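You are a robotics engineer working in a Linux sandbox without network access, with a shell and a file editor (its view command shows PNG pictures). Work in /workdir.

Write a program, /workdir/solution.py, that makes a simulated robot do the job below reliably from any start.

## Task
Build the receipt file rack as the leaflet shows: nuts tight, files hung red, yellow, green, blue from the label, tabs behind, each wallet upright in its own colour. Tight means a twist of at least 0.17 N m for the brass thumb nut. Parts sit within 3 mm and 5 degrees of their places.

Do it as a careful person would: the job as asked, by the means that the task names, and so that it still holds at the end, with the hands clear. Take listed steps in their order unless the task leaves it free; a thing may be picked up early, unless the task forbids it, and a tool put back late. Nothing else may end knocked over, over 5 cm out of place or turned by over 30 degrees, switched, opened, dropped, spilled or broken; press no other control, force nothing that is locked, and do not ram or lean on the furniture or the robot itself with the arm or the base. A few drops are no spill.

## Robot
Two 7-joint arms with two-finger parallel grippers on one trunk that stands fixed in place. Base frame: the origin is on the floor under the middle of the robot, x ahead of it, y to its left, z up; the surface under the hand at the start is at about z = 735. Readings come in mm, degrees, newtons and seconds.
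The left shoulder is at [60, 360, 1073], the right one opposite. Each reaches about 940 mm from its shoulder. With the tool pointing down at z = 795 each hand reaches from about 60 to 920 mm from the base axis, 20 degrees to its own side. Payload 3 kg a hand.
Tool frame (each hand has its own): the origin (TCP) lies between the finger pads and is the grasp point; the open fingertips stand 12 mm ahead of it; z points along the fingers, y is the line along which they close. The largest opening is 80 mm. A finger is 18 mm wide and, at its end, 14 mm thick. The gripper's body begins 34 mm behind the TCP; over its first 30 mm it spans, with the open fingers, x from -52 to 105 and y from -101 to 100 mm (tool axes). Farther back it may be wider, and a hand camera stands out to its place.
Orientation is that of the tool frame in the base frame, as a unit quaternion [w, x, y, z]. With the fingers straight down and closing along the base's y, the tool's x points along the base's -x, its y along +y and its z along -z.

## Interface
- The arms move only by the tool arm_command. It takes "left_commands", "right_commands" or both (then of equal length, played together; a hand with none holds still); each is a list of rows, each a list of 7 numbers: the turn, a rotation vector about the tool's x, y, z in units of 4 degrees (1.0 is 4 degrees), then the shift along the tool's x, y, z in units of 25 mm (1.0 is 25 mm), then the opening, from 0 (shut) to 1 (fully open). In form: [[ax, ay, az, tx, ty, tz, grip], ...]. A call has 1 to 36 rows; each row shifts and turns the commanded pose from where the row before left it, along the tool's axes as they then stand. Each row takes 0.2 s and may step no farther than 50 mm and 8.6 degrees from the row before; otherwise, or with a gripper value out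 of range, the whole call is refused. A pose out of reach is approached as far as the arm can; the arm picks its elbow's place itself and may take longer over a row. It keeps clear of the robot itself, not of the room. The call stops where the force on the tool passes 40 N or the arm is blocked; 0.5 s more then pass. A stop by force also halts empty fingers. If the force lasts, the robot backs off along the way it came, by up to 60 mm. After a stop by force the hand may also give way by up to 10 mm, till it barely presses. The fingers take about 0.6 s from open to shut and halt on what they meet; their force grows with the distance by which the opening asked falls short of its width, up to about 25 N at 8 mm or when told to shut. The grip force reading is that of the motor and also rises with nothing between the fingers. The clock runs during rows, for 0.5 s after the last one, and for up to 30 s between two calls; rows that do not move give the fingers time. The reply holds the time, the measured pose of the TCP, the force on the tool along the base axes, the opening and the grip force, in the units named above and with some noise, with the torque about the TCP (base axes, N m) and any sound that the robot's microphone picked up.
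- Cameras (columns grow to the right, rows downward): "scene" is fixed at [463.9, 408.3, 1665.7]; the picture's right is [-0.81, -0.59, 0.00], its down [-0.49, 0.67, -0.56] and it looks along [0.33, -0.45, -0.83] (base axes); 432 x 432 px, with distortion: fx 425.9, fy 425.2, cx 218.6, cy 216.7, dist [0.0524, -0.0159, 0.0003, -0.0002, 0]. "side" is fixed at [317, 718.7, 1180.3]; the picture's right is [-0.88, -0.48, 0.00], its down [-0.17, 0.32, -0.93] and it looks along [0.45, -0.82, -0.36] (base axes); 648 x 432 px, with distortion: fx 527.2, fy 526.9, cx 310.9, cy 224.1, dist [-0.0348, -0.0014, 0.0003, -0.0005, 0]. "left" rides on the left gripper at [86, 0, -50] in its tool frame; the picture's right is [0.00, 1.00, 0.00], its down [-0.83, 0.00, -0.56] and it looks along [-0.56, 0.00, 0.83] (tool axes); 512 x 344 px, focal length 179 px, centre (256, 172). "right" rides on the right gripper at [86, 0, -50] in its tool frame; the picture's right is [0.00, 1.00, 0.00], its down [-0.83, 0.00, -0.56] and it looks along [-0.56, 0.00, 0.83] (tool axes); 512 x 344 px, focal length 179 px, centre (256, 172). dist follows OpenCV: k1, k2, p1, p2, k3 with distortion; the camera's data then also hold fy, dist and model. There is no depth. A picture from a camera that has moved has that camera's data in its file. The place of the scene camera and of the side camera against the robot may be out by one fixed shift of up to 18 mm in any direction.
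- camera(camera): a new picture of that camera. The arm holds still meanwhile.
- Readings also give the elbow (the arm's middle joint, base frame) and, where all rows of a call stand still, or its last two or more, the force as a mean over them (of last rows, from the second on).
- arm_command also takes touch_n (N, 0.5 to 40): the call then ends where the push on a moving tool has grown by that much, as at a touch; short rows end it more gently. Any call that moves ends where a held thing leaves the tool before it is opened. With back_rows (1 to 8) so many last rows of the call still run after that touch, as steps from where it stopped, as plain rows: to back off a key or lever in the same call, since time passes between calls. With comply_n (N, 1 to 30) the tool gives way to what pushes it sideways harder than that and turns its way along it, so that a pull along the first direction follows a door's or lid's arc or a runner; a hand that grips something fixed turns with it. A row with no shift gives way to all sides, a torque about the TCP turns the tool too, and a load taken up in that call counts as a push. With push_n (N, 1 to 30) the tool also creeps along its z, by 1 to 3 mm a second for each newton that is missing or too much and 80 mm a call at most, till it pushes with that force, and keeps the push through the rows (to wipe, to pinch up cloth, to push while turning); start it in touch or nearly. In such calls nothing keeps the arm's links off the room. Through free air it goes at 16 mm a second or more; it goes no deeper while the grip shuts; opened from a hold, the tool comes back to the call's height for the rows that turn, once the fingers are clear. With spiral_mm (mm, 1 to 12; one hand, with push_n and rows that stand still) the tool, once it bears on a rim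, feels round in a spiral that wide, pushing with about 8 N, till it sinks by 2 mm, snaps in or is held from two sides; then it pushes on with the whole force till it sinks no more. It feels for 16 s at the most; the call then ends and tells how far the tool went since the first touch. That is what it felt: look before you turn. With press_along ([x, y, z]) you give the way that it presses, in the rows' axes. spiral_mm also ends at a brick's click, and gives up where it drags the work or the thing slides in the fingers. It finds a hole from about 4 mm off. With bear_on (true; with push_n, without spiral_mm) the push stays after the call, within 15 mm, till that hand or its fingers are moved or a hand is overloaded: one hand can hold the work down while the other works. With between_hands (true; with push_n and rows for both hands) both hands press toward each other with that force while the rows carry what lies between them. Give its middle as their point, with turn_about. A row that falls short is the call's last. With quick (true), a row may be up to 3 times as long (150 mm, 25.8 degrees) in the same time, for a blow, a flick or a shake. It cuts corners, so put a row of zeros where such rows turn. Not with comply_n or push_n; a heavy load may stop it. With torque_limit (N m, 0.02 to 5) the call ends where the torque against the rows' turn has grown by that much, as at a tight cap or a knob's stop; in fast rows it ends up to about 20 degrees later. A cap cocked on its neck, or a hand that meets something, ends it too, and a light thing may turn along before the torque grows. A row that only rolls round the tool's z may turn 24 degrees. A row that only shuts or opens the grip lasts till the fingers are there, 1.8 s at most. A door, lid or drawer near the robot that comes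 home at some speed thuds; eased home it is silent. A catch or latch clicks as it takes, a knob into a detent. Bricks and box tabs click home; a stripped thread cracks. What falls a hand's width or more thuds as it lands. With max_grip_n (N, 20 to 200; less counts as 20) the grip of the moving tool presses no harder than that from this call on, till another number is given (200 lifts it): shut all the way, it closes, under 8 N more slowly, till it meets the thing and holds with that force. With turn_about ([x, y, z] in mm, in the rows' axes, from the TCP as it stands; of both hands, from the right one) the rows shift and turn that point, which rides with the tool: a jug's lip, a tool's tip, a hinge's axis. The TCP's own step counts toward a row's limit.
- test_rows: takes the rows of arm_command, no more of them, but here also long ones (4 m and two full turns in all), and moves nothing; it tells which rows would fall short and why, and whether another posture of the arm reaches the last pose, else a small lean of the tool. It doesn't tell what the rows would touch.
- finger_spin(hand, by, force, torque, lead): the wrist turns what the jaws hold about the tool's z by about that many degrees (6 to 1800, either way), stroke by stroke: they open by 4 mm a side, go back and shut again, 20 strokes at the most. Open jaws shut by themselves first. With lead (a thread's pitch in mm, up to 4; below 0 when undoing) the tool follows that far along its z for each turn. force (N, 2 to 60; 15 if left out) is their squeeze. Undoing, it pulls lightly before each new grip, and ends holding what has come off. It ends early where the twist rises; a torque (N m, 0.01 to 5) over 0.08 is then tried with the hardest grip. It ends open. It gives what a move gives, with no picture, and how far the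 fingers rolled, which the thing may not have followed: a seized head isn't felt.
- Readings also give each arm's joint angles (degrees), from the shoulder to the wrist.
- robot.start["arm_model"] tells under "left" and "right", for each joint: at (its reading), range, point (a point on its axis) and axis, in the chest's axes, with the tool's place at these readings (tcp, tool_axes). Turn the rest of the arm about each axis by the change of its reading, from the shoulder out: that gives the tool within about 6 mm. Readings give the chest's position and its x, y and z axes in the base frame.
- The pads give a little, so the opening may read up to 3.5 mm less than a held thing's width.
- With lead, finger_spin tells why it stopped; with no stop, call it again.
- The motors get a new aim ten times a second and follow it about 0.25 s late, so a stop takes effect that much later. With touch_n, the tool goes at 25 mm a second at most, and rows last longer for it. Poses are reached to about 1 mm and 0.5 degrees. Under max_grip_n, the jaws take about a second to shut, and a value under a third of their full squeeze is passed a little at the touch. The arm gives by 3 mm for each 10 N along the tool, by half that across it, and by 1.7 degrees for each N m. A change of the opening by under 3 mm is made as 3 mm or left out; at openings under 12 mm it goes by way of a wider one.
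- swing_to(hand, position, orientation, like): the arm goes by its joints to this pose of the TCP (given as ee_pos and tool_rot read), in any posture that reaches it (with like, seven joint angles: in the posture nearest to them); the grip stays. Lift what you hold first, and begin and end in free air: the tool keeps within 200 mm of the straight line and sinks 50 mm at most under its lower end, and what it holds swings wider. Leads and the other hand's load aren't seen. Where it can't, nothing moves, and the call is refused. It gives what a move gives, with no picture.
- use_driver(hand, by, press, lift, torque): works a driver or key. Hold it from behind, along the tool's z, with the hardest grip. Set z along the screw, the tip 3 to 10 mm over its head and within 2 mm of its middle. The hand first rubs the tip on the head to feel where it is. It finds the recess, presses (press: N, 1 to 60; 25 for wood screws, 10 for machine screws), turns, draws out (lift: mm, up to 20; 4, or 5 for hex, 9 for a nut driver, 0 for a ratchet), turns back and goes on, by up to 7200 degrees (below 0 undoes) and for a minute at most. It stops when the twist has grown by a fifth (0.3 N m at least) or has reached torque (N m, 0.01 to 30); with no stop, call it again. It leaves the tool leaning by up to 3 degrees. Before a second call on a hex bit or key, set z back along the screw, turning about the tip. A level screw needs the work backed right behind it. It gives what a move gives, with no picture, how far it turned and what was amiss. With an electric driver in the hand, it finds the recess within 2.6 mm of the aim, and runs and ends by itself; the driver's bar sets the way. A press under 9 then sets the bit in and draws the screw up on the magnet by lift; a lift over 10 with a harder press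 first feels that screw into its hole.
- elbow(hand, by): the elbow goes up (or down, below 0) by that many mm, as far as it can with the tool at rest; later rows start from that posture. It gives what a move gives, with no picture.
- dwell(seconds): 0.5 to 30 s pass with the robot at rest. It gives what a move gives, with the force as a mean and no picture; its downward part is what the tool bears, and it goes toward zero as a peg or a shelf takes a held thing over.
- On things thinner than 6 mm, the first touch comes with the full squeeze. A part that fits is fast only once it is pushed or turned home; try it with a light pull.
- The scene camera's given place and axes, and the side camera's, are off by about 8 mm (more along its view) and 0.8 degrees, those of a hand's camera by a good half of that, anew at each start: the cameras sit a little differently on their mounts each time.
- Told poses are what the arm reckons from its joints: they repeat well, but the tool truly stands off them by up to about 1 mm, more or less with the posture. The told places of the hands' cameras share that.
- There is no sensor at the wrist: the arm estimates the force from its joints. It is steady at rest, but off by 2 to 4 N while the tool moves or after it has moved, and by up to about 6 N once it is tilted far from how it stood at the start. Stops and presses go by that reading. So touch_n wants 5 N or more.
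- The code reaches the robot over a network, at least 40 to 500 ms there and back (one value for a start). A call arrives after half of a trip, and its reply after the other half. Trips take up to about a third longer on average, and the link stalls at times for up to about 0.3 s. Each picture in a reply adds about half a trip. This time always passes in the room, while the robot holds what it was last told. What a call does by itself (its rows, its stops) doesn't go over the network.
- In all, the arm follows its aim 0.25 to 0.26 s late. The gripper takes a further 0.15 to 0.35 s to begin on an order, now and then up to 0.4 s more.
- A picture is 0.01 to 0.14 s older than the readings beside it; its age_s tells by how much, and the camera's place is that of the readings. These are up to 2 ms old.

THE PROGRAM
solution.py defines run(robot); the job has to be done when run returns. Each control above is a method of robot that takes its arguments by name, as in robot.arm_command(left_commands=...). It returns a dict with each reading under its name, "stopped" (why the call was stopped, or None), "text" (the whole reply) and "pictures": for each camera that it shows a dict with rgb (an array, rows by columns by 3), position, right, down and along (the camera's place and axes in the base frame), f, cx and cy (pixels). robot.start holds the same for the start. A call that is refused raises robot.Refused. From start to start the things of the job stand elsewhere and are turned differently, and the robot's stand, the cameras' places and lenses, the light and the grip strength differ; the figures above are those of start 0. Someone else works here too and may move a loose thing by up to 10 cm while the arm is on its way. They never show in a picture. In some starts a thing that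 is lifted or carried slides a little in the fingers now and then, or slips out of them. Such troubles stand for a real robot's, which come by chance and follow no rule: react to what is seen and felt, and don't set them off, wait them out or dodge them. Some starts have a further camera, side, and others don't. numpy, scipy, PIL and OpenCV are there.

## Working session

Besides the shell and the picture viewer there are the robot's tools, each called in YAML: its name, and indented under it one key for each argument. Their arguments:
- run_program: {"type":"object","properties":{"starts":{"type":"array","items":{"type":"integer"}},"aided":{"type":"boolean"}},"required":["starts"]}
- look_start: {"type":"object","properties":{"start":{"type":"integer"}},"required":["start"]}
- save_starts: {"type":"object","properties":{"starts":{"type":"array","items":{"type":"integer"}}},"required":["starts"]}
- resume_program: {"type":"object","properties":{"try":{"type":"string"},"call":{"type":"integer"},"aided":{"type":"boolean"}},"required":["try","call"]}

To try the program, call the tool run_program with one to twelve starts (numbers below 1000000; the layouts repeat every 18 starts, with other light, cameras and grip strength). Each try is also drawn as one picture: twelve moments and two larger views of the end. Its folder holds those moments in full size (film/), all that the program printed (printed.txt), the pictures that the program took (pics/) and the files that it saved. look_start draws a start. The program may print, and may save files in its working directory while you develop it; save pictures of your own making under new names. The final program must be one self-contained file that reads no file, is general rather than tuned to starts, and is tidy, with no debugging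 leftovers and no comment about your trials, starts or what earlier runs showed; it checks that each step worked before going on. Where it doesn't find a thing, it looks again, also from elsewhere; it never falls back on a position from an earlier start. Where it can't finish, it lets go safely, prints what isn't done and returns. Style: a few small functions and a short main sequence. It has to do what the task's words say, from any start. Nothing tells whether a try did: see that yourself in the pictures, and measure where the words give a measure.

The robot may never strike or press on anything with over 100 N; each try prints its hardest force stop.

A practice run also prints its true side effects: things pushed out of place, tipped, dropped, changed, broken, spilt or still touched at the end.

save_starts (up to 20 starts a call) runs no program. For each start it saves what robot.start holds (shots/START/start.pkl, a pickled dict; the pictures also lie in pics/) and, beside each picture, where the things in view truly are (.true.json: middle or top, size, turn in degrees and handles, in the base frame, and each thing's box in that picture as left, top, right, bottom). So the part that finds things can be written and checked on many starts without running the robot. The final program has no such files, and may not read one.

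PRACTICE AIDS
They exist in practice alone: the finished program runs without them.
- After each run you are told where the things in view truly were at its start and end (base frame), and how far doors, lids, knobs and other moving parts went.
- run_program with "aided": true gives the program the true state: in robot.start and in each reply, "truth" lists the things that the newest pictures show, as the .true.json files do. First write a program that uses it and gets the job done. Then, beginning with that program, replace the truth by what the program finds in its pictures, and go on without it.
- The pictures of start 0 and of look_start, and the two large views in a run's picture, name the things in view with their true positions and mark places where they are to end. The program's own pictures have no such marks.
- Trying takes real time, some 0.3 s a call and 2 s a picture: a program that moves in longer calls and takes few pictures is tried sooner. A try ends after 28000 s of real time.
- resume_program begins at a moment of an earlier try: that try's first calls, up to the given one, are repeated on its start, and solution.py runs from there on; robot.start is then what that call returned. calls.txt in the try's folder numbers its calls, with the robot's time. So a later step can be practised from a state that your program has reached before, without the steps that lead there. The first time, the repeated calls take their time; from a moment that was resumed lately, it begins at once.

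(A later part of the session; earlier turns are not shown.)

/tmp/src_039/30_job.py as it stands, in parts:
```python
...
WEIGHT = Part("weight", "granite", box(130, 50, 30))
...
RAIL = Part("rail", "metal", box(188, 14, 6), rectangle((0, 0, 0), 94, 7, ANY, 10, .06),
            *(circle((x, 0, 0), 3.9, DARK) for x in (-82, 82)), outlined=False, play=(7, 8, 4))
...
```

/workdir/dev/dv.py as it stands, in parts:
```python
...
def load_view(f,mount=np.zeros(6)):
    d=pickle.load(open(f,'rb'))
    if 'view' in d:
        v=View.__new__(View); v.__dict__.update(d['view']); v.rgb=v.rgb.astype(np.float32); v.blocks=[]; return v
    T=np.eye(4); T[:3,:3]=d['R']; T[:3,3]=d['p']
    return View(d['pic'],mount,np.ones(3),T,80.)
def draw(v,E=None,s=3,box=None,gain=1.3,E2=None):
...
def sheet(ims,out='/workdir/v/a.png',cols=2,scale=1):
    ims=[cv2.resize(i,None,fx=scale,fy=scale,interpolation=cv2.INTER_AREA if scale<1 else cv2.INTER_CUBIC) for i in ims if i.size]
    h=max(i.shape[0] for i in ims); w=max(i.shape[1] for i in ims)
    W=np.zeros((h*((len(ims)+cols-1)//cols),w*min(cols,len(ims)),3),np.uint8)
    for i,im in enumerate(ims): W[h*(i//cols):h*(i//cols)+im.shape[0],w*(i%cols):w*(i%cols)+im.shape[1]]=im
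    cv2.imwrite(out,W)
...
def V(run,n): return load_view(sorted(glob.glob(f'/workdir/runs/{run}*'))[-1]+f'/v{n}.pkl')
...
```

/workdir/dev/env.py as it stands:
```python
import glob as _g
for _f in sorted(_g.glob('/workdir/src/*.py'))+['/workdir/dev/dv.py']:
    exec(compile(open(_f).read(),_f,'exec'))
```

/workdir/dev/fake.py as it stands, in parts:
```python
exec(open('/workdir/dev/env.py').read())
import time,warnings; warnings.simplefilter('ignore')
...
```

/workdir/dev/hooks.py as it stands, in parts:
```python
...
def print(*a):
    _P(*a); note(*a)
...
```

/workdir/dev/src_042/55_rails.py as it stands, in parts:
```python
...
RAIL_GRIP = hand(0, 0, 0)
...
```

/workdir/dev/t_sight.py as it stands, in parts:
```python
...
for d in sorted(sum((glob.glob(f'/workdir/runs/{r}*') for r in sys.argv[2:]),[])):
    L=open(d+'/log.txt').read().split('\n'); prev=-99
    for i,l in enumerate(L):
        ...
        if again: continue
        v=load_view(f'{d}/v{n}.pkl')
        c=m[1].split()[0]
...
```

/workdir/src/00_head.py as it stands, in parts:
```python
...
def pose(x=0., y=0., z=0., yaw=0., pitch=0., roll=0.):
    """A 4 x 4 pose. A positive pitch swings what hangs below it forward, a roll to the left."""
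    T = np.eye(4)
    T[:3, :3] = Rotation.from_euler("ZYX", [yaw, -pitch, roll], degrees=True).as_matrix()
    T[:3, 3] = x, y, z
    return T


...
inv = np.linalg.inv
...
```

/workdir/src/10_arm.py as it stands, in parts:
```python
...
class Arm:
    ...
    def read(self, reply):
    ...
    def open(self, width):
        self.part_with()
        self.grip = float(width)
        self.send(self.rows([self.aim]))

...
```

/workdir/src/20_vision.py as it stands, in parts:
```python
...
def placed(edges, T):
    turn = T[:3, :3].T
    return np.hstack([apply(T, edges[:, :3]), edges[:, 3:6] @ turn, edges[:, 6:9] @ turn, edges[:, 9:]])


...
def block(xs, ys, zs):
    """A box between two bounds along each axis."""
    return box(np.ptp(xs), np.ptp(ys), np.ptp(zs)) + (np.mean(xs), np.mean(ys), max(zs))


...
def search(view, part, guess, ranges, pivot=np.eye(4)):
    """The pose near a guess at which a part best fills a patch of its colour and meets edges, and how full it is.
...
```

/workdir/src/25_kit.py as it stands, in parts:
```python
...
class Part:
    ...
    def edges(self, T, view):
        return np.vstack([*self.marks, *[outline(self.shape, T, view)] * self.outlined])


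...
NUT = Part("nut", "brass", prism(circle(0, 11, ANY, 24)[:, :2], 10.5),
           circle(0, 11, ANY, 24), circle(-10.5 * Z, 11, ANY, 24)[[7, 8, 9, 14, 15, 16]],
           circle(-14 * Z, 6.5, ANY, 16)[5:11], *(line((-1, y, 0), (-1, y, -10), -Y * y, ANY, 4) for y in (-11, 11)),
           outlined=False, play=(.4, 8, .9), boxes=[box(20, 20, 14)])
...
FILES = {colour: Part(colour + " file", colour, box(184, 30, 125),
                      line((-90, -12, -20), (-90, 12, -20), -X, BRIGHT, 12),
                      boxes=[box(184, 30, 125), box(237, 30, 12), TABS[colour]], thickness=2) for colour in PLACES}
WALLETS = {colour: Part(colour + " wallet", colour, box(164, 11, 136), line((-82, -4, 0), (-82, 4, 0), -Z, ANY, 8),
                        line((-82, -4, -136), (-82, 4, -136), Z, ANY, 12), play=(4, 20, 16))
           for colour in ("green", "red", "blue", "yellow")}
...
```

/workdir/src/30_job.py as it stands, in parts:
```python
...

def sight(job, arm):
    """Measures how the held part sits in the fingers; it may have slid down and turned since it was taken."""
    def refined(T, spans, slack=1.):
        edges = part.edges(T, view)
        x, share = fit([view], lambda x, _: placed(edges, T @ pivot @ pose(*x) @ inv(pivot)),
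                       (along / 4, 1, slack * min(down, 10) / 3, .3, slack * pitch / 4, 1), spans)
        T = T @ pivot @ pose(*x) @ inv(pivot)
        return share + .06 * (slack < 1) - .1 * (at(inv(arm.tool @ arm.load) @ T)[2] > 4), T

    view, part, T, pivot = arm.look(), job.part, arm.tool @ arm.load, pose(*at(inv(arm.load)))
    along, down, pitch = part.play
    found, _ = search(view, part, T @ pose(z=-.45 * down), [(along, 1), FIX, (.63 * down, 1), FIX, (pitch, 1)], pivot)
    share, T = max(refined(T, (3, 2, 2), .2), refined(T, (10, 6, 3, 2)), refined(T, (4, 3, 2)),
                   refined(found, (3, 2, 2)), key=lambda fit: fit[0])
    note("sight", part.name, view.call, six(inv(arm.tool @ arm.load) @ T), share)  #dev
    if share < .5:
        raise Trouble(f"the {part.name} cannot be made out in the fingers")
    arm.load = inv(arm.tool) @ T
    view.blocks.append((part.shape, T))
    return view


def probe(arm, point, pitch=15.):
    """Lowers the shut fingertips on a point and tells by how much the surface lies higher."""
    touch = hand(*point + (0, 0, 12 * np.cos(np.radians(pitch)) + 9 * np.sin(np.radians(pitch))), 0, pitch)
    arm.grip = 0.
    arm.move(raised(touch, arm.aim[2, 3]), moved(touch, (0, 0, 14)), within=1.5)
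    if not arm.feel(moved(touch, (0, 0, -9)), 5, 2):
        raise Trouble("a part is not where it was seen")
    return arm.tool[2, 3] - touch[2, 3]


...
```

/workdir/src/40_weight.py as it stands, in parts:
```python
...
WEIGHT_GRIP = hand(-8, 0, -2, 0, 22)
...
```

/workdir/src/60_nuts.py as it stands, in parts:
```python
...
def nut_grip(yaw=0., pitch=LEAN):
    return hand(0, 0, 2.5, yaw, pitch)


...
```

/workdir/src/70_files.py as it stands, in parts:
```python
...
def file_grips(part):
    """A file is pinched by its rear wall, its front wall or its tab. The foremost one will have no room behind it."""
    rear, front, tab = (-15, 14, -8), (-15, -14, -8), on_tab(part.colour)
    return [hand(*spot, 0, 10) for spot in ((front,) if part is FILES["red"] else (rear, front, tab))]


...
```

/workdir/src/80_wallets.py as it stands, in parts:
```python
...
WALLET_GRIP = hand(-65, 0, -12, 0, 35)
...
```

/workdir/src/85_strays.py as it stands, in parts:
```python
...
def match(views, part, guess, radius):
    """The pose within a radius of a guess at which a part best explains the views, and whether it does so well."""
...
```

```bash
cd /workdir; cat > /tmp/t2.py <<'E'
import sys,re
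exec(open('/workdir/dev/env.py').read())
def note(*a): out.append(a)
src=open('/workdir/src/30_job.py').read()
s=src[src.index('def sight('):src.index('def probe(')]
variants_={}
for name,(y,roll) in dict(old=(1,1),new=(.5,.15)).items():
    g=dict(globals()); g['note']=note
    exec(s.replace('(along / 4, 1, slack',f'(along / 4, {y}, slack').replace('slack * pitch / 4, 1)',f'slack * pitch / 4, {roll})'),g); variants_[name]=g['sight']
rows={k:[] for k in variants_}
for d in sorted(glob.glob('/workdir/runs/069*')+glob.glob('/workdir/runs/072*')+glob.glob('/workdir/runs/068*')):
    L=open(d+'/log.txt').read().split('\n'); prev=-99
    for i,l in enumerate(L):
        m=re.match(r'\[\d+\] sight (\w+) file (\d+) \[(.*)\] (.*)',l)
        if not m: continue
        n=int(m[2]); again=n-prev<10; prev=n
        if again: continue
        v=load_view(f'{d}/v{n}.pkl'); part=FILES[m[1]]; res={}
        for k,f in variants_.items():
            part.play=(4,12,12) if k=='old' else (4,19,12); best=None
            for grip in file_grips(part)[:1]:
                class A: pass
                arm=A(); arm.look=lambda:v; arm.part=part; v.blocks=[]; arm.tool=v.tool; arm.load=inv(grip); out=[]
                try: f(arm,arm)
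                except Trouble: pass
                res[k]=np.r_[out[0][3],out[0][4]]
            rows[k].append(res[k])
        if np.abs(res['new']-res['old']).max()>1.2 or res['new'][6]<.58 or np.abs(res['new'][:6]).max()>2: print(d[-12:],n,m[1],'new',res['new'].round(1),res['new'][6].round(2),'old',res['old'].round(1),flush=True)
for k,r in rows.items():
    r=np.array(r); print(k,len(r),'median',np.median(r,0),'mad',np.median(np.abs(r-np.median(r,0)),0)*1.5)
E
python3 /tmp/t2.py
```

```text
068_start112 735 blue new [-0.8 -1.2 -0.8  0.1  2.3  0.3  0.4] 0.38 old [-0.1 -1.3  0.4  0.1 -1.5  0.4  0.4]
068_start112 782 green new [-0.  -0.9 -0.   0.1 -0.2  0.3  0.4] 0.41 old [ 1.1 -0.9 -0.9  0.1  4.5  0.4  0.4]
068_start112 815 yellow new [ 1.9 -0.7 -2.4  0.2 -0.   0.1  0.9] 0.88 old [ 1.9 -0.7 -2.5  0.2 -0.   0.1  0.9]
068_start112 850 red new [-1.4  0.9  1.5  0.1 -0.   0.   0.8] 0.81 old [-0.4  0.9 -1.2  0.1 -0.4  0.1  0.8]
068_start113 692 blue new [ -5.   -1.  -13.1   0.3  13.3  -0.1   0.3] 0.27 old [-0.7 -1.1  1.1 -0.2 -1.5 -0.9  0.4]
068_start113 725 green new [ -2.3   0.4 -21.1  -0.3 -11.4  -0.    0.3] 0.32 old [-0.8 -1.   1.3  0.   2.3 -0.9  0.4]
068_start113 784 yellow new [-2.2  0.7 -0.6 -0.1 -0.1 -0.1  0.6] 0.59 old [-1.5 -1.2 -2.3  0.1  0.6 -1.2  0.7]
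068_start113 817 red new [-3.   0.6 -0.8  0.3 -0.3 -0.1  0.6] 0.56 old [-3.   0.9 -0.9  0.1 -0.8 -1.7  0.8]
068_start114 787 blue new [ 1.1 -1.4  1.1  0.9  1.2  0.   0.5] 0.46 old [ 0.1 -1.7  1.6  0.7  1.   0.1  0.4]
068_start114 834 green new [-0.3 -1.4 -1.2  0.7 -2.5  0.2  0.3] 0.32 old [-0.6 -1.8 -0.1  0.5 -2.3  0.3  0.3]
068_start114 973 red new [-1.   0.4 -0.4  0.3 -0.7 -0.   0.7] 0.71 old [-1.3  1.8  0.7 -0.1 -0.2 -0.4  0.7]
068_start115 669 blue new [  3.3   0.3 -22.3  -0.1  -2.7   0.1   0.3] 0.26 old [-0.2 -1.4  1.   0.4  2.1  1.6  0.4]
068_start115 714 green new [  1.3   0.1 -21.2   0.   -5.    0.    0.3] 0.28 old [ 0.4 -1.3 -0.6  0.5  1.3  1.6  0.4]
068_start115 792 red new [ -3.9  -0.  -18.3   0.7  -4.8  -0.    0.4] 0.43 old [ -5.    1.1 -12.1   0.7  -2.8  -0.5   0.5]
068_start115 888 red new [-0.7  0.2  2.7  0.3 -0.  -0.   0.7] 0.7 old [-0.3  0.9  1.2  0.2 -0.8 -1.3  0.7]
068_start115 967 red new [-1.3  0.4  3.8  0.2  0.1  0.   0.7] 0.68 old [-0.7  1.1  2.3  0.1 -0.1 -0.3  0.7]
068_start115 1060 red new [0.1 0.5 0.1 0.1 0.2 0.  0.7] 0.67 old [ 0.6  1.1  2.6  0.  -0.  -0.3  0.7]
068_start116 718 blue new [-2.  -1.1  1.5 -0.4  0.6 -0.   0.4] 0.43 old [  0.6  -1.1 -14.4  -0.3 -10.5  -0.    0.4]
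068_start116 764 green new [ 0.2 -0.7 -0.   0.   0.   0.   0.4] 0.44 old [  4.4  -0.8 -11.9  -0.1  -5.8  -0.1   0.4]
068_start116 797 yellow new [-1.  -0.8 -2.3 -0.1 -0.1 -0.1  0.8] 0.8 old [-1.  -0.8 -2.3 -0.1 -0.1 -0.1  0.8]
068_start117 815 blue new [  2.4  -0.  -21.9   0.2   0.1  -0.1   0.4] 0.36 old [ 1.1 -1.8 -1.9  0.5  1.   1.2  0.4]
068_start117 862 green new [  2.4  -0.3 -20.7   0.1   0.1  -0.    0.4] 0.4 old [ 1.  -0.2  0.7  0.2  0.1 -0.2  0.3]
068_start118 749 blue new [  2.3  -0.1 -21.4   0.1  -0.2  -0.    0.4] 0.35 old [ -5.2   0.1 -11.4  -0.1   9.7  -0.2   0.5]
068_start118 783 green new [ -4.9  -0.4 -22.3  -0.3  -0.8  -0.1   0.5] 0.51 old [-6.3 -0.5 -2.2 -0.3 12.2 -0.   0.6]
068_start118 852 red new [-0.2  0.1  0.6  0.1 -0.2 -0.   0.8] 0.77 old [ 0.2  2.  -0.9  0.1 -0.3 -1.   0.9]
068_start119 1010 blue new [  3.8   0.2 -21.5  -0.   -0.1   0.1   0.5] 0.48 old [-0.1 -0.1  0.  -0.1  0.3  0.3  0.4]
068_start119 1044 green new [ -1.9   0.3 -21.5  -0.1   1.6   0.1   0.4] 0.36 old [-0.1 -0.  -0.3 -0.2  0.   0.3  0.3]
068_start120 655 blue new [ -2.9  -0.5 -21.3   0.2   0.1  -0.1   0.5] 0.49 old [-4.8  0.2 -9.4  0.2 10.  -0.4  0.5]
068_start120 690 green new [  3.9  -0.4 -21.5  -0.   -0.1  -0.1   0.4] 0.39 old [-3.8 -0.  -6.9 -0.  11.2 -0.3  0.5]
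068_start121 759 blue new [ -6.8   0.5 -16.6   0.   11.5   0.1   0.5] 0.54 old [  5.8   0.3 -18.5   0.1 -12.7   0.3   0.4]
068_start121 794 green new [ -0.1   0.3 -21.7   0.   -0.1   0.1   0.4] 0.43 old [-0.5 -0.9  0.3 -0.   0.5 -2.6  0.4]
068_start121 860 red new [-0.6  1.2 -0.7 -0.3  0.2 -0.   0.7] 0.67 old [-0.1  2.5 -2.1 -0.3  0.  -0.8  0.8]
068_start123 657 blue new [ -0.4  -0.2 -20.6  -0.2  -0.5   0.    0.3] 0.27 old [ 0.3 -0.  -0.1  0.4 -0.   1.5  0.5]
068_start123 691 green new [ -3.6  -0.1 -21.   -0.3  -0.5   0.1   0.3] 0.35 old [ 0.4 -0.4 -0.3  0.3  0.   1.3  0.4]
068_start123 725 yellow new [-0.   0.6  1.4  0.4  0.8 -0.1  0.5] 0.5 old [ 1.   0.5  1.9  0.8 -1.2  2.8  0.7]
069_start114 774 red new [-1.4  0.2  0.3  0.2  0.1 -0.   0.7] 0.71 old [-0.9  1.8 -1.2  0.  -0.2 -0.8  0.8]
069_start115 895 blue new [-2.2  0.6  0.1  0.2  0.1 -0.1  0.8] 0.78 old [-1.6 -1.2 -1.4  0.1 -0.1  0.8  0.8]
069_start115 964 green new [  2.1   0.2 -18.4  -0.1  -0.5  -0.    0.3] 0.32 old [ 0.5  0.5  0.6  0.6 -0.5  0.2  0.3]
069_start115 1017 yellow new [ 1.8  0.1 -0.3  0.   0.  -0.1  0.8] 0.75 old [ 2.6 -2.  -2.1 -0.1 -0.2  0.9  0.8]
069_start115 1108 red new [ 0.9  0.8  2.6  0.1 -0.  -0.1  0.8] 0.82 old [ 0.5  0.6 -0.4  0.3  0.2 -0.1  0.8]
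069_start122 726 green new [ 0.6  0.5  0.1 -0.1 -0.3  0.1  0.7] 0.66 old [ 0.4  0.4  0.1  0.  -0.8  1.3  0.8]
069_start122 765 yellow new [-0.6  0.9  1.1  0.1  0.5  0.1  0.6] 0.58 old [ 0.8  0.7  0.6  0.4 -1.2  1.5  0.8]
069_start124 792 red new [-2.6  0.1 -0.5  0.2  0.2  0.2  0.8] 0.81 old [-2.5  0.  -0.6  0.2  0.2  0.3  0.8]
069_start125 751 yellow new [-2.9 -0.2 -0.7  0.1 -0.   0.   0.8] 0.76 old [-2.9 -0.2 -0.7  0.1  0.   0.   0.8]
069_start125 792 red new [-2.5 -0.1  1.2  0.   0.5  0.   0.8] 0.84 old [-2.5 -0.1  1.2  0.   0.5  0.   0.8]
069_start128 1120 green new [-0.6 -0.3 -0.7  0.1 -0.5 -0.1  0.7] 0.68 old [-1.  -0.3 -0.8  0.1 -1.7  1.8  0.8]
069_start128 1161 yellow new [ 0.2  0.3 -0.5  0.6 -0.1 -0.   0.7] 0.73 old [-0.1  0.3 -0.8  0.5 -1.3  1.7  0.8]
069_start128 1201 red new [ -2.2  -0.3 -14.7   0.1   0.1  -0.1   0.6] 0.59 old [-1.3  0.1 -1.4 -0.1 -1.2 -1.5  0.6]
069_start129 729 green new [-1.4  0.4  0.2  0.2 -0.3 -0.1  0.5] 0.53 old [-1.3  0.  -0.2  0.4 -0.4  0.1  0.6]
069_start129 810 red new [-1.8  0.1 -0.4  0.4 -0.8 -0.2  0.4] 0.42 old [-1.8  0.4 -0.5  0.4 -0.9 -1.   0.7]
072_start134 897 red new [-0.3  0.5 -0.7 -0.  -0.4 -0.   0.7] 0.67 old [-0.6  0.5 -1.2 -0.  -2.2 -3.4  0.7]
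072_start134 947 red new [-0.5  0.7 -2.4 -0.  -0.4  0.1  0.6] 0.57 old [-1.6  0.8 -0.2  0.  -1.8 -3.4  0.7]
072_start134 998 red new [-1.9  0.4 -4.6  0.1 -0.1  0.1  0.6] 0.56 old [-1.7  0.6 -0.5  0.1 -2.1 -3.3  0.7]
072_start134 1048 red new [-0.   0.2  0.1  0.  -0.2  0.   0.7] 0.68 old [-0.3  0.2 -0.4 -0.  -2.1 -3.4  0.7]
072_start135 725 yellow new [ 0.5 -1.1 -2.1  0.2 -0.   0.1  0.9] 0.89 old [ 0.7 -1.6 -2.7  0.1 -0.2  0.5  0.9]
072_start136 674 green new [ -2.1   0.3 -14.1  -0.   -0.2   0.1   0.7] 0.72 old [ -3.9   0.  -14.1   0.2   0.8   0.5   0.7]
072_start137 963 red new [2.1 0.3 0.2 0.  0.2 0.  0.8] 0.84 old [ 2.1  0.7  0.   0.   0.2 -0.1  0.8]
072_start138 752 blue new [-0.2  0.8  0.   0.1 -0.  -0.1  0.7] 0.75 old [-0.4  0.8  0.1  0.  -0.6  1.1  0.8]
072_start138 791 green new [-0.2  0.8  0.3  0.2 -0.  -0.1  0.7] 0.71 old [-0.3  0.8  0.2  0.1 -0.7  1.2  0.8]
072_start138 863 yellow new [-1.5  0.8 -0.3  0.1 -0.1 -0.1  0.7] 0.67 old [-0.6 -1.7 -2.6 -0.2  1.1 -2.5  0.7]
072_start138 902 red new [-1.8  0.5 -0.6  0.2 -0.1  0.   0.5] 0.53 old [-1.7  0.6 -0.6  0.3  0.9  2.3  0.6]
072_start139 669 blue new [-0.9  0.6  0.4 -0.  -0.  -0.1  0.7] 0.72 old [-0.1 -0.9 -1.1  0.4  0.5 -0.7  0.7]
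072_start139 709 green new [-0.6 -1.4 -3.1  0.2  0.2 -0.2  0.7] 0.74 old [-0.6 -1.5 -3.   0.   0.4 -0.8  0.8]
072_start139 748 yellow new [-0.  -1.2 -3.7  0.1 -0.3 -0.1  0.7] 0.69 old [ 0.1 -1.6 -3.6 -0.2  0.2 -1.2  0.8]
072_start139 801 red new [-1.4  0.5 -3.3  0.4 -0.2 -0.2  0.6] 0.6 old [ 0.   0.8 -1.8  0.3 -0.3 -0.7  0.7]
072_start140 730 green new [ 0.1  1.  -0.7  0.1 -0.1  0.1  0.6] 0.64 old [ 0.1  0.9 -0.6  0.3 -0.1  1.4  0.7]
072_start140 808 red new [ 0.4  1.1  0.2 -0.1 -0.3  0.   0.7] 0.68 old [-0.5  1.1 -2.4  0.2 -0.8 -1.2  0.6]
072_start141 717 blue new [ -3.    0.7 -14.9   0.1   0.    0.2   0.9] 0.94 old [ -2.9   0.4 -15.2   0.1  -0.    0.4   0.9]
072_start142 767 red new [  2.    0.3 -19.3  -0.1  -8.7  -0.    0.3] 0.33 old [ 0.6  0.1 -3.9 -0.   7.5  0.2  0.3]
072_start143 761 green new [-2.2  0.6 -1.7  0.3  0.5  0.2  0.6] 0.6 old [-1.2 -0.8 -4.  -0.2  0.1 -3.7  0.7]
072_start143 842 red new [-1.4  1.1 -0.3 -0.1  0.1  0.1  0.6] 0.62 old [-1.   2.  -1.3  0.6  0.1  2.   0.5]
old 142 median [-0.31  0.05 -0.43  0.09 -0.09  0.01  0.76] mad [1.08 0.8  0.77 0.18 0.32 0.57 0.11]
new 142 median [-0.36  0.2  -0.38  0.08 -0.05  0.    0.72] mad [1.38 0.53 0.84 0.16 0.23 0.1  0.14]
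```

```bash
cd /workdir; cat > /tmp/t3.py <<'E'
exec(open('/workdir/dev/env.py').read())
ims=[]
for run,n,c,d in (('072_start142',767,'red',(2,.3,-19.3,-.1,-8.7,0)),('069_start129',810,'red',(-1.8,.1,-.4,.4,-.8,-.2)),('072_start138',902,'red',(-1.8,.5,-.6,.2,-.1,0)),('069_start129',729,'green',(-1.4,.4,.2,.2,-.3,-.1))):
    v=V(run,n); part=FILES[c]; T=v.tool@inv(file_grips(part)[0])@pose(*d)
    ims.append(draw(v,placed(part.edges(T,v),T),s=2)[:,200:824])
sheet(ims,cols=2)
E
python3 /tmp/t3.py
```

```text
(no output)
```

View /workdir/v/a.png

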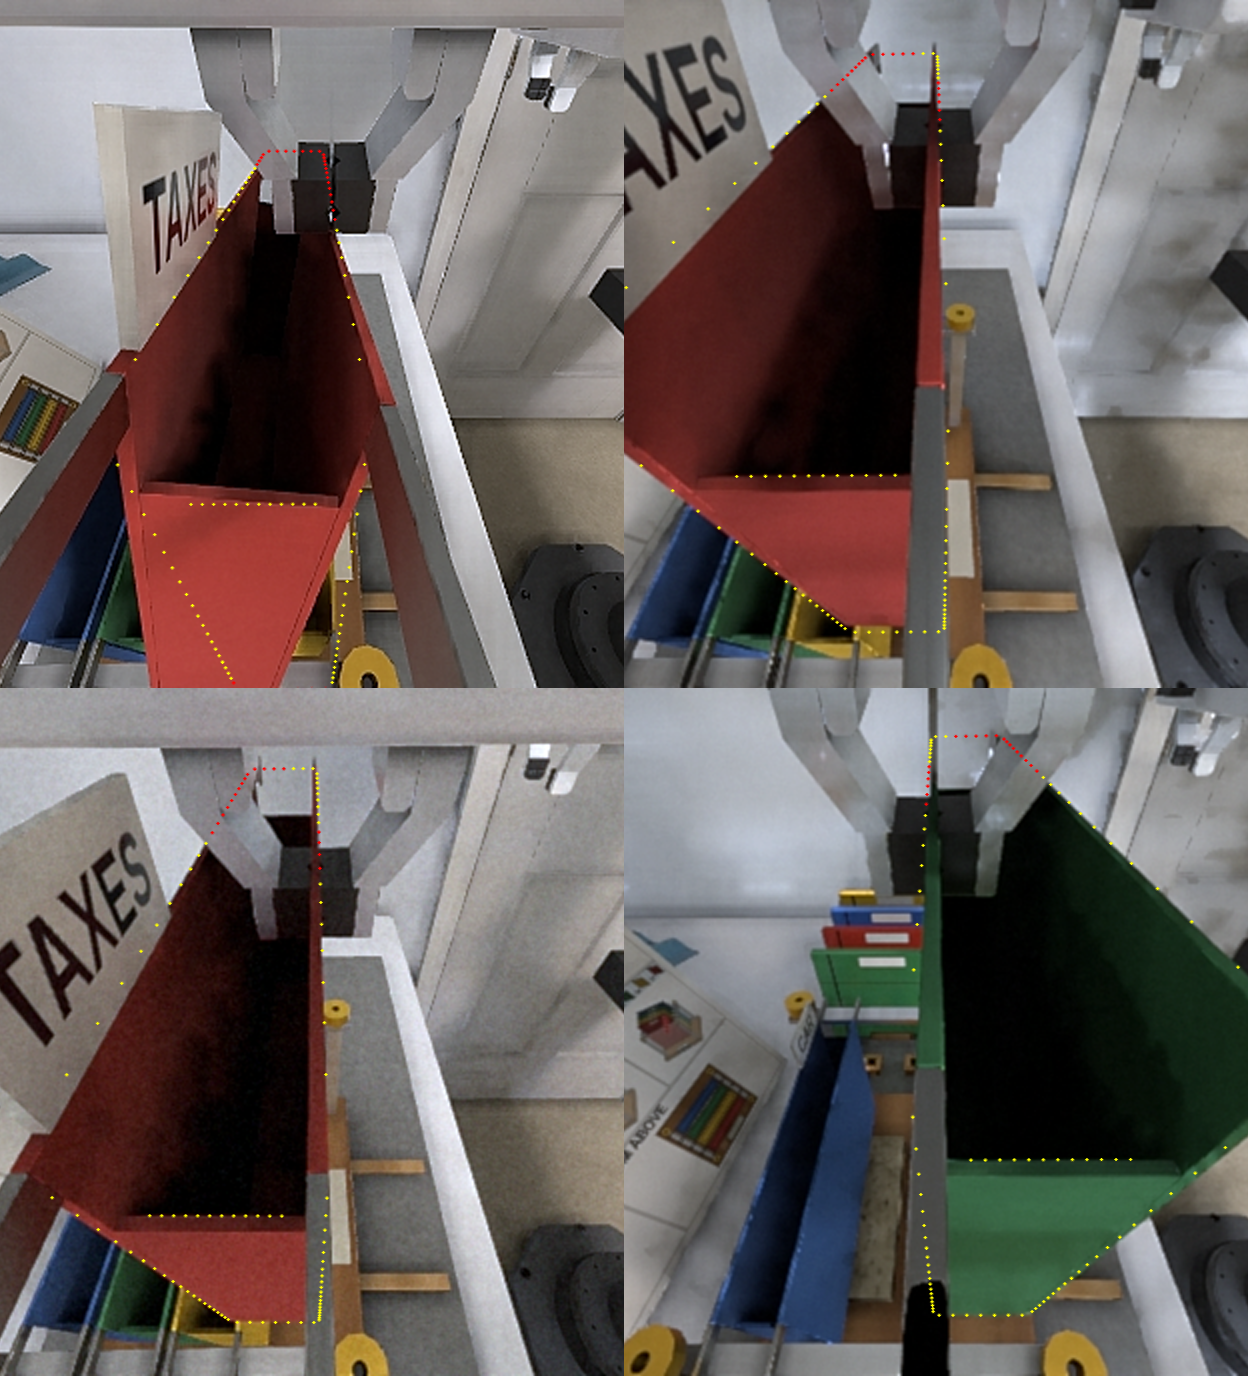

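```bash
cd /workdir; cat > /tmp/t2.py <<'E'
import sys,re
exec(open('/workdir/dev/env.py').read())
def note(*a): out.append(a)
src=open('/workdir/src/30_job.py').read()
s=src[src.index('def sight('):src.index('def probe(')]
s=s.replace("    along, down, pitch = part.play\n","    along, down, pitch = part.play\n    view.blocks += [(block((-119,-93),(y-1,y+1),(-12,0)),T) for y in (-14,14)]\n")
variants_={}
for name,(y,roll) in dict(old=(1,1),new=(1,'.3')).items():
    g=dict(globals()); g['note']=note
    exec(s.replace('(along / 4, 1, slack',f'(along / 4, {y}, slack').replace('slack * pitch / 4, 1)',f'slack * pitch / 4, {roll})'),g); variants_[name]=g['sight']
rows={k:[] for k in variants_}
for d in sorted(glob.glob('/workdir/runs/069*')+glob.glob('/workdir/runs/072*')+glob.glob('/workdir/runs/068*')):
    L=open(d+'/log.txt').read().split('\n'); prev=-99
    for i,l in enumerate(L):
        m=re.match(r'\[\d+\] sight (\w+) file (\d+) \[(.*)\] (.*)',l)
        if not m: continue
        n=int(m[2]); again=n-prev<10; prev=n
        if again or ('068' in d[-13:-8] and m[1]!='red'): continue
        v=load_view(f'{d}/v{n}.pkl'); part=FILES[m[1]]; res={}
        for k,f in variants_.items():
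            part.play=(4,16,12); best=None
            for grip in file_grips(part)[:1]:
                class A: pass
                arm=A(); arm.look=lambda:v; arm.part=part; v.blocks=[]; arm.tool=v.tool; arm.load=inv(grip); out=[]
                try: f(arm,arm)
                except Trouble: pass
                res[k]=np.r_[out[0][3],out[0][4]]
            rows[k].append(res[k])
        if np.abs(res['new']-res['old']).max()>1.2 or res['new'][6]<.6 or np.abs(res['new'][1:6]).max()>2: print(d[-12:],n,m[1],'new',res['new'].round(1),res['new'][6].round(2),'old',res['old'].round(1),flush=True)
for k,r in rows.items():
    r=np.array(r); print(k,len(r),'median',np.median(r,0),'mad',np.median(np.abs(r-np.median(r,0)),0)*1.5)
E
python3 /tmp/t2.py
```

```text
068_start115 792 red new [ -2.9   0.3 -13.    0.1  -7.    0.    0.3] 0.32 old [ -2.7   1.  -12.6   0.3  -7.2  -0.2   0.4]
068_start115 927 red new [-0.   1.2  2.5  0.   0.  -0.2  0.7] 0.73 old [-0.1  1.3  2.5  0.  -0.1 -0.6  0.8]
068_start115 967 red new [-0.7  1.2  2.2  0.  -0.  -0.2  0.8] 0.83 old [-0.7  1.3  2.2  0.  -0.1 -0.3  0.8]
068_start123 760 red new [-0.6 -0.3  0.8  0.1  0.   0.1  0.8] 0.84 old [-0.   1.6 -0.6  0.   0.1 -0.3  0.9]
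069_start115 964 green new [  3.1   0.3 -18.3   0.   -0.3  -0.    0.3] 0.33 old [  3.1   0.3 -18.3   0.   -0.3  -0.    0.3]
069_start115 1108 red new [ 1.1  1.2  2.3 -0.1  0.  -0.2  0.9] 0.87 old [ 1.1  1.3  2.3 -0.1  0.  -0.2  0.9]
069_start128 1201 red new [ -2.1  -0.2 -15.   -0.1   0.2  -0.1   0.8] 0.77 old [ -2.1  -0.2 -15.   -0.1   0.1  -0.1   0.8]
069_start129 810 red new [-0.8  2.5 -2.   0.3 -0.2 -0.1  0.8] 0.84 old [-0.1  2.6 -3.9  0.3 -0.6 -0.1  0.7]
069_start130 779 red new [ 1.3  1.7 -3.   0.1 -0.3 -0.4  0.9] 0.85 old [ 0.3 -0.2 -0.3  0.1  0.1  0.2  0.9]
072_start133 694 green new [-0.4  0.  -0.6  0.1  0.1 -0.2  0.9] 0.93 old [ 0.2 -2.2 -2.6 -0.  -0.   0.5  0.9]
072_start133 772 red new [ 0.5  2.  -2.1 -0.1  0.  -0.3  0.9] 0.87 old [ 0.5  2.  -2.  -0.1 -0.  -0.5  0.9]
072_start134 947 red new [-1.3  0.8  0.   0.  -0.  -0.   0.9] 0.92 old [-0.6  2.7 -1.9  0.  -0.3 -0.9  0.9]
072_start135 686 green new [-0.8  0.7  0.2  0.1  0.1 -0.1  0.8] 0.84 old [-0.1 -1.4 -2.2  0.3 -0.1  1.2  0.9]
072_start135 725 yellow new [ 0.7 -1.6 -2.8  0.2 -0.1  0.4  0.9] 0.89 old [ 0.7 -1.6 -2.8  0.2 -0.2  0.6  0.9]
072_start136 674 green new [ -1.8  -0.3 -15.3   0.   -0.3   0.2   0.8] 0.84 old [ -1.8  -0.3 -15.3   0.   -0.3   0.4   0.9]
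072_start136 713 yellow new [ 2.  -2.4 -2.8 -0.3 -0.3  0.5  0.9] 0.88 old [ 1.  -0.3 -0.2 -0.1 -0.  -0.2  0.9]
072_start139 709 green new [-1.5  0.8 -0.9  0.2 -0.2 -0.   0.9] 0.92 old [-0.7 -1.5 -3.1 -0.1 -0.4  0.7  0.9]
072_start139 748 yellow new [-0.  -1.5 -3.9 -0.2 -0.6  0.3  1. ] 0.95 old [-0.  -1.6 -3.9 -0.2 -0.8  0.6  1. ]
072_start141 717 blue new [ -3.    0.7 -14.9   0.1  -0.1   0.2   1. ] 0.95 old [ -2.9   0.4 -15.4   0.1  -0.1   0.4   1. ]
072_start142 767 red new [  5.3   0.4 -19.1  -0.2  -7.    0.2   0.2] 0.24 old [  5.3   0.1 -18.7  -0.1  -7.    0.5   0.3]
old 109 median [-0.23  0.32 -0.33  0.06 -0.11  0.01  0.87] mad [1.15 0.72 0.55 0.1  0.21 0.34 0.07]
new 109 median [-0.36  0.39 -0.19  0.06 -0.08  0.    0.86] mad [1.33 0.59 0.6  0.1  0.18 0.19 0.07]
```

```bash
cd /workdir; cat > /tmp/t2.py <<'E'
import sys,re
exec(open('/workdir/dev/env.py').read())
def note(*a): out.append(a)
src=open('/workdir/src/30_job.py').read()
s=src[src.index('def sight('):src.index('def probe(')]
s=s.replace("    along, down, pitch = part.play\n","    along, down, pitch = part.play\n    view.blocks += [(block((-119,-93),(y-1,y+1),(-12,0)),T) for y in (-14,14)]*('file' in part.name)\n")
variants_={}
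for name,(y,roll) in dict(old=(1,1),new=(.3,'.3')).items():
    g=dict(globals()); g['note']=note
    exec(s.replace('(along / 4, 1, slack',f'(along / 4, {y}, slack').replace('slack * pitch / 4, 1)',f'slack * pitch / 4, {roll})'),g); variants_[name]=g['sight']
rows={}
for d in sorted(glob.glob('/workdir/runs/069*')+glob.glob('/workdir/runs/072*')):
    L=open(d+'/log.txt').read().split('\n'); prev=-99
    for i,l in enumerate(L):
        m=re.match(r'\[\d+\] sight (\w+ file|\w+ wallet|nut|rail|weight) (\d+) \[(.*)\] (.*)',l)
        if not m: continue
        n=int(m[2]); again=n-prev<10; prev=n
        if again: continue
        kind=m[1].split()[-1]; c=m[1].split()[0]
        part,grip={'rail':(RAIL,RAIL_GRIP),'nut':(NUT,nut_grip()),'weight':(WEIGHT,WEIGHT_GRIP)}.get(kind) or ((FILES[c],file_grips(FILES[c])[0]) if kind=='file' else (WALLETS[c],WALLET_GRIP))
        v=load_view(f'{d}/v{n}.pkl'); res={}
        if kind=='file': part.play=(4,16,12)
        for k,f in variants_.items():
            class A: pass
            arm=A(); arm.look=lambda:v; arm.part=part; v.blocks=[]; arm.tool=v.tool; arm.load=inv(grip); out=[]
            try: f(arm,arm)
            except Trouble: pass
            res[k]=np.r_[out[0][3],out[0][4]]
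            rows.setdefault((kind,k),[]).append(res[k])
        if (kind!='file' and np.abs(res['new']-res['old']).max()>.7) or (kind=='file' and (res['new'][6]<.6 or np.abs(res['new'][1:6]).max()>1.6)): print(d[-12:],n,m[1],'new',res['new'].round(1),res['new'][6].round(2),'old',res['old'].round(1),flush=True)
for k,r in rows.items():
    r=np.array(r); print(k,len(r),'median',np.median(r,0),'mad',np.median(np.abs(r-np.median(r,0)),0)*1.5)
E
python3 /tmp/t2.py
```

```text
069_start115 824 nut new [ 0.   0.1 -0.4  0.   0.  -0.   0.7] 0.74 old [ 0.3  0.3 -0.4  0.   0.7 -0.1  0.7]
069_start115 964 green file new [  3.1   0.2 -18.5  -0.   -0.5  -0.    0.3] 0.33 old [  3.1   0.3 -18.3   0.   -0.3  -0.    0.3]
069_start115 1141 green wallet new [ 1.1  0.2  0.7 -0.1  0.9  0.1  0.9] 0.89 old [ 3.   0.3 -0.2 -0.   0.   0.   0.9]
069_start124 391 nut new [ 0.2  0.  -1.   0.  -0.8  0.   0.5] 0.54 old [ 0.  -0.6 -1.   0.  -0.   0.3  0.6]
069_start128 1201 red file new [ -2.1  -0.1 -15.   -0.1   0.2  -0.1   0.8] 0.79 old [ -2.1  -0.2 -15.   -0.1   0.1  -0.1   0.8]
069_start130 118 weight new [-4.2  0.6  1.2 -0.3  0.  -0.1  0.8] 0.81 old [-4.2 -0.1  1.2  0.3  0.1  0.5  0.8]
072_start133 272 rail new [-0.1 -0.6 -0.3 -0.1 -0.  -0.   0.9] 0.86 old [-1.6 -0.5  0.6 -0.1 -0.3  0.1  0.9]
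072_start133 827 red wallet new [ 0.8 -0.3 -2.   0.1 -0.1  0.2  0.8] 0.84 old [ 1.9 -0.6 -2.5  0.  -0.7  0.3  0.8]
072_start134 301 nut new [ 0.3  0.2 -0.4 -0.   1.  -0.   0.8] 0.79 old [-0.   0.4 -0.4  0.   0.  -0.   1. ]
072_start136 674 green file new [ -1.8  -0.2 -15.2   0.1  -0.2   0.2   0.9] 0.85 old [ -1.8  -0.3 -15.3   0.   -0.3   0.4   0.9]
072_start138 120 weight new [ 1.7 -0.3 -4.  -0.3 -3.  -0.2  0.8] 0.82 old [ 1.7 -1.1 -4.   0.2 -3.   0.3  0.8]
072_start139 293 nut new [-0.   0.1  0.1 -0.   0.  -0.   0.7] 0.74 old [ 0.   1.3  0.1  0.   0.  -0.   0.8]
072_start139 378 nut new [-0.   0.2 -0.8 -0.  -0.  -0.   0.7] 0.67 old [-0.   0.9 -0.7 -0.   0.   0.3  0.8]
072_start139 503 nut new [ 0.   0.  -0.  -0.   0.  -0.1  0.8] 0.82 old [ 0.   1.  -0.   0.   0.   0.2  0.7]
072_start139 748 yellow file new [-0.1 -1.1 -3.6  0.1 -0.6  0.3  0.8] 0.75 old [-0.  -1.6 -3.9 -0.2 -0.8  0.6  1. ]
072_start139 904 blue wallet new [ 0.5  0.3  0.2 -0.1  0.2  0.1  0.9] 0.9 old [ 2.8  0.5 -0.8 -0.  -0.9  0.   0.9]
072_start141 717 blue file new [ -2.8   0.2 -15.6   0.1  -0.1   0.4   1. ] 0.95 old [ -2.9   0.4 -15.4   0.1  -0.1   0.4   1. ]
072_start142 767 red file new [  5.3   0.2 -19.1  -0.4  -7.    0.1   0.3] 0.26 old [  5.3   0.1 -18.7  -0.1  -7.    0.5   0.3]
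072_start143 761 green file new [-2.1  0.2 -2.1  0.3  0.5  0.3  0.7] 0.7 old [-2.2  0.3 -2.   0.1  0.1  0.9  0.7]
072_start144 394 nut new [-0.3 -0.   1.2 -0.  -1.1 -0.   0.6] 0.61 old [-0.   0.7  0.8 -0.   0.  -0.1  0.6]
('weight', 'old') 24 median [ 0.06 -0.22  0.17  0.03  0.07  0.15  0.86] mad [0.77 0.24 0.76 0.28 0.29 0.48 0.04]
('weight', 'new') 24 median [ 0.06 -0.19  0.23 -0.06  0.03  0.01  0.84] mad [0.74 0.23 0.7  0.3  0.26 0.27 0.04]
('rail', 'old') 46 median [ 0.17  0.18  0.05 -0.    0.04  0.01  0.89] mad [0.93 0.51 0.65 0.15 0.14 0.12 0.07]
('rail', 'new') 46 median [ 0.17  0.14  0.02 -0.01  0.03 -0.    0.89] mad [0.89 0.44 0.56 0.14 0.12 0.02 0.06]
('nut', 'old') 90 median [-0.    0.04  0.11 -0.    0.    0.04  0.78] mad [0.   0.41 0.74 0.   0.   0.17 0.09]
('nut', 'new') 90 median [ 0.    0.01  0.12 -0.    0.    0.    0.77] mad [0.01 0.06 0.72 0.   0.   0.03 0.07]
('file', 'old') 92 median [-0.24  0.22 -0.35  0.06 -0.11  0.03  0.89] mad [1.19 0.64 0.49 0.1  0.2  0.33 0.07]
('file', 'new') 92 median [-0.3   0.18 -0.29  0.05 -0.07  0.01  0.87] mad [1.23 0.33 0.52 0.11 0.18 0.2  0.08]
('wallet', 'old') 87 median [ 0.36 -0.25  0.28  0.01  0.04  0.14  0.87] mad [0.44 0.65 0.77 0.01 0.34 0.16 0.05]
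('wallet', 'new') 87 median [ 0.31 -0.12  0.34  0.06  0.12  0.09  0.87] mad [0.47 0.34 0.81 0.14 0.4  0.13 0.05]
```

```bash
cd /workdir; python3 - <<'E'
import glob,re
for f in sorted(glob.glob('runs/06[0-9]*/log.txt')+glob.glob('runs/07*/log.txt')):
    L=open(f).read().split('\n')
    if any('INJECT' in l for l in L): continue
    for i,l in enumerate(L):
        m=re.match(r'\[(\d+)\] LOST (.*?) \[(.*?)\] (\S+) after (\S+) \[(.*)\]',l)
        if m:
            h=next((x for x in L[i:i+40] if 'hunted' in x),''); nd=any('NOT DONE' in x and m[2] in x for x in L[i:])
            hh=re.search(r'\[([^\]]*)\] (\S+)$',h)
            print(f.split('/')[1],m[2].ljust(13),'t',m[5],'moved',[round(float(x)) for x in m[6].split()],'->',[round(float(x)) for x in hh[1].split()[:3]] if hh else '', 'tilt',hh[2] if hh else '','FAIL' if nd else '')
E
```

```text
062_start102 nut           t 1.6 moved [-1, -7, 30] -> [607, -35, 759] tilt 2.22 
062_start102 nut           t 3.5 moved [1, -106, 173] -> [608, -141, 759] tilt 0.5 
062_start102 nut           t 1.2 moved [0, 0, 28] -> [610, -33, 759] tilt 5.35 
062_start102 green file    t 2.3 moved [0, 0, 113] -> [752, 190, 867] tilt 1.5 FAIL
062_start103 nut           t 2.7 moved [-9, -97, 33] -> [609, 111, 759] tilt 0.75 
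062_start105 post          t 5.1 moved [-31, 267, 72] -> [846, 128, 772] tilt 90.49 
062_start105 post          t 4.6 moved [-63, 199, 73] -> [728, 150, 771] tilt 90.2 
062_start105 post          t 4.5 moved [41, 171, 71] -> [784, -67, 771] tilt 90.04 
062_start105 post          t 7.4 moved [-100, -165, 24] -> [613, -335, 750] tilt 89.55 
062_start107 blue file     t 3.2 moved [0, 0, 193] -> [787, 299, 870] tilt 0.16 
062_start110 nut           t 2.4 moved [-20, -110, 29] -> [609, 113, 751] tilt 178.47 
062_start110 nut           t 7.5 moved [11, -200, 27] -> [604, -85, 758] tilt 0.65 
062_start110 nut           t 3.7 moved [-18, 120, 31] -> [611, -35, 756] tilt 179.11 
062_start110 green file    t 2.5 moved [0, 0, 98] -> [766, 143, 865] tilt 0.81 
067_start102 green file    t 2.5 moved [0, 0, 111] -> [811, 190, 867] tilt 0.88 
068_start114 post          t 5.1 moved [-24, 211, 72] -> [773, 126, 771] tilt 90.26 
068_start114 red file      t 2.6 moved [-1, 0, 107] -> [752, 150, 759] tilt 90.56 
068_start115 nut           t 2.4 moved [-19, -105, 28] -> [611, 313, 758] tilt 0.81 
068_start117 nut           t 1.1 moved [-2, 0, 29] -> [607, 13, 759] tilt 3.11 
068_start118 nut           t 1.3 moved [2, 0, 28] -> [609, 11, 758] tilt 2.84 
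068_start119 weight        t 9.0 moved [-5, 42, 48] -> [598, -211, 775] tilt 0.45 
068_start119 post          t 5.5 moved [-66, 209, 72] -> [686, 140, 772] tilt 89.82 
068_start119 post          t 1.7 moved [0, 1, 92] -> [610, -329, 750] tilt 89.72 
068_start119 nut           t 4.3 moved [0, -108, 197] -> [609, -91, 759] tilt 1.71 
068_start119 nut           t 2.1 moved [1, 107, 44] -> [610, -17, 758] tilt 0.34 
068_start119 nut           t 3.3 moved [-1, -110, 44] -> [609, -51, 760] tilt 3.46 
068_start119 green wallet  t 5.7 moved [1, 28, 216] -> [732, -89, 772] tilt 83.61 
068_start121 nut           t 2.9 moved [0, -106, 67] -> [609, -129, 759] tilt 0.8 
069_start115 post          t 3.0 moved [-3, 2, 72] -> [679, -117, 751] tilt 89.31 
069_start115 nut           t 3.8 moved [-2, -106, 201] -> [607, -89, 758] tilt 0.96 
069_start115 green file    t 2.4 moved [0, 0, 115] -> [791, 222, 865] tilt 0.61 
069_start115 red file      t 4.7 moved [-19, -66, 222] -> [779, 236, 866] tilt 0.25 
069_start127 post          t 2.8 moved [0, 1, 72] -> [919, -222, 751] tilt 89.76 FAIL
069_start128 weight        t 6.4 moved [-15, 248, 18] -> [572, -210, 773] tilt 11.66 
069_start128 post          t 4.2 moved [-83, 97, 72] -> [724, -323, 751] tilt 99.59 
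069_start128 nut           t 2.5 moved [-2, -107, 59] -> [611, -163, 759] tilt 0.72 
069_start130 green wallet  t 5.8 moved [2, 28, 234] -> [741, -261, 879] tilt 0.57 
069_start131 nut           t 1.1 moved [-21, 0, 29] -> [628, 320, 758] tilt 0.55 
069_start131 red wallet    t 3.8 moved [0, 0, 239] -> [687, -166, 761] tilt 87.91 
069_start131 yellow wallet t 5.6 moved [-12, 111, 232] -> [686, -157, 763] tilt 86.63 
072_start134 green file    t 3.4 moved [0, 0, 172] -> [791, 273, 867] tilt 0.81 
072_start137 weight        t 2.3 moved [-2, 0, 30] -> [623, -260, 775] tilt 0.76 
072_start137 nut           t 3.1 moved [-22, -124, 29] -> [610, 299, 758] tilt 0.56 
072_start137 red file      t 5.9 moved [-25, -82, 221] -> [775, 221, 866] tilt 0.41 
072_start138 yellow file   t 6.4 moved [-6, -67, 223] -> [780, 332, 867] tilt 0.48 
072_start138 green wallet  t 4.4 moved [0, 0, 239] -> [734, -280, 878] tilt 0.9 
072_start140 rail          t 3.0 moved [-1, 0, 124] -> [630, 13, 758] tilt 0.25 
072_start140 red wallet    t 4.1 moved [0, -1, 229] -> [724, -156, 765] tilt 88.39 
072_start142 red file      t 2.8 moved [0, 0, 173] -> [570, 318, 759] tilt 89.68 FAIL
072_start143 yellow wallet t 2.7 moved [0, 0, 106] -> [771, -577, 739] tilt 99.78 
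```

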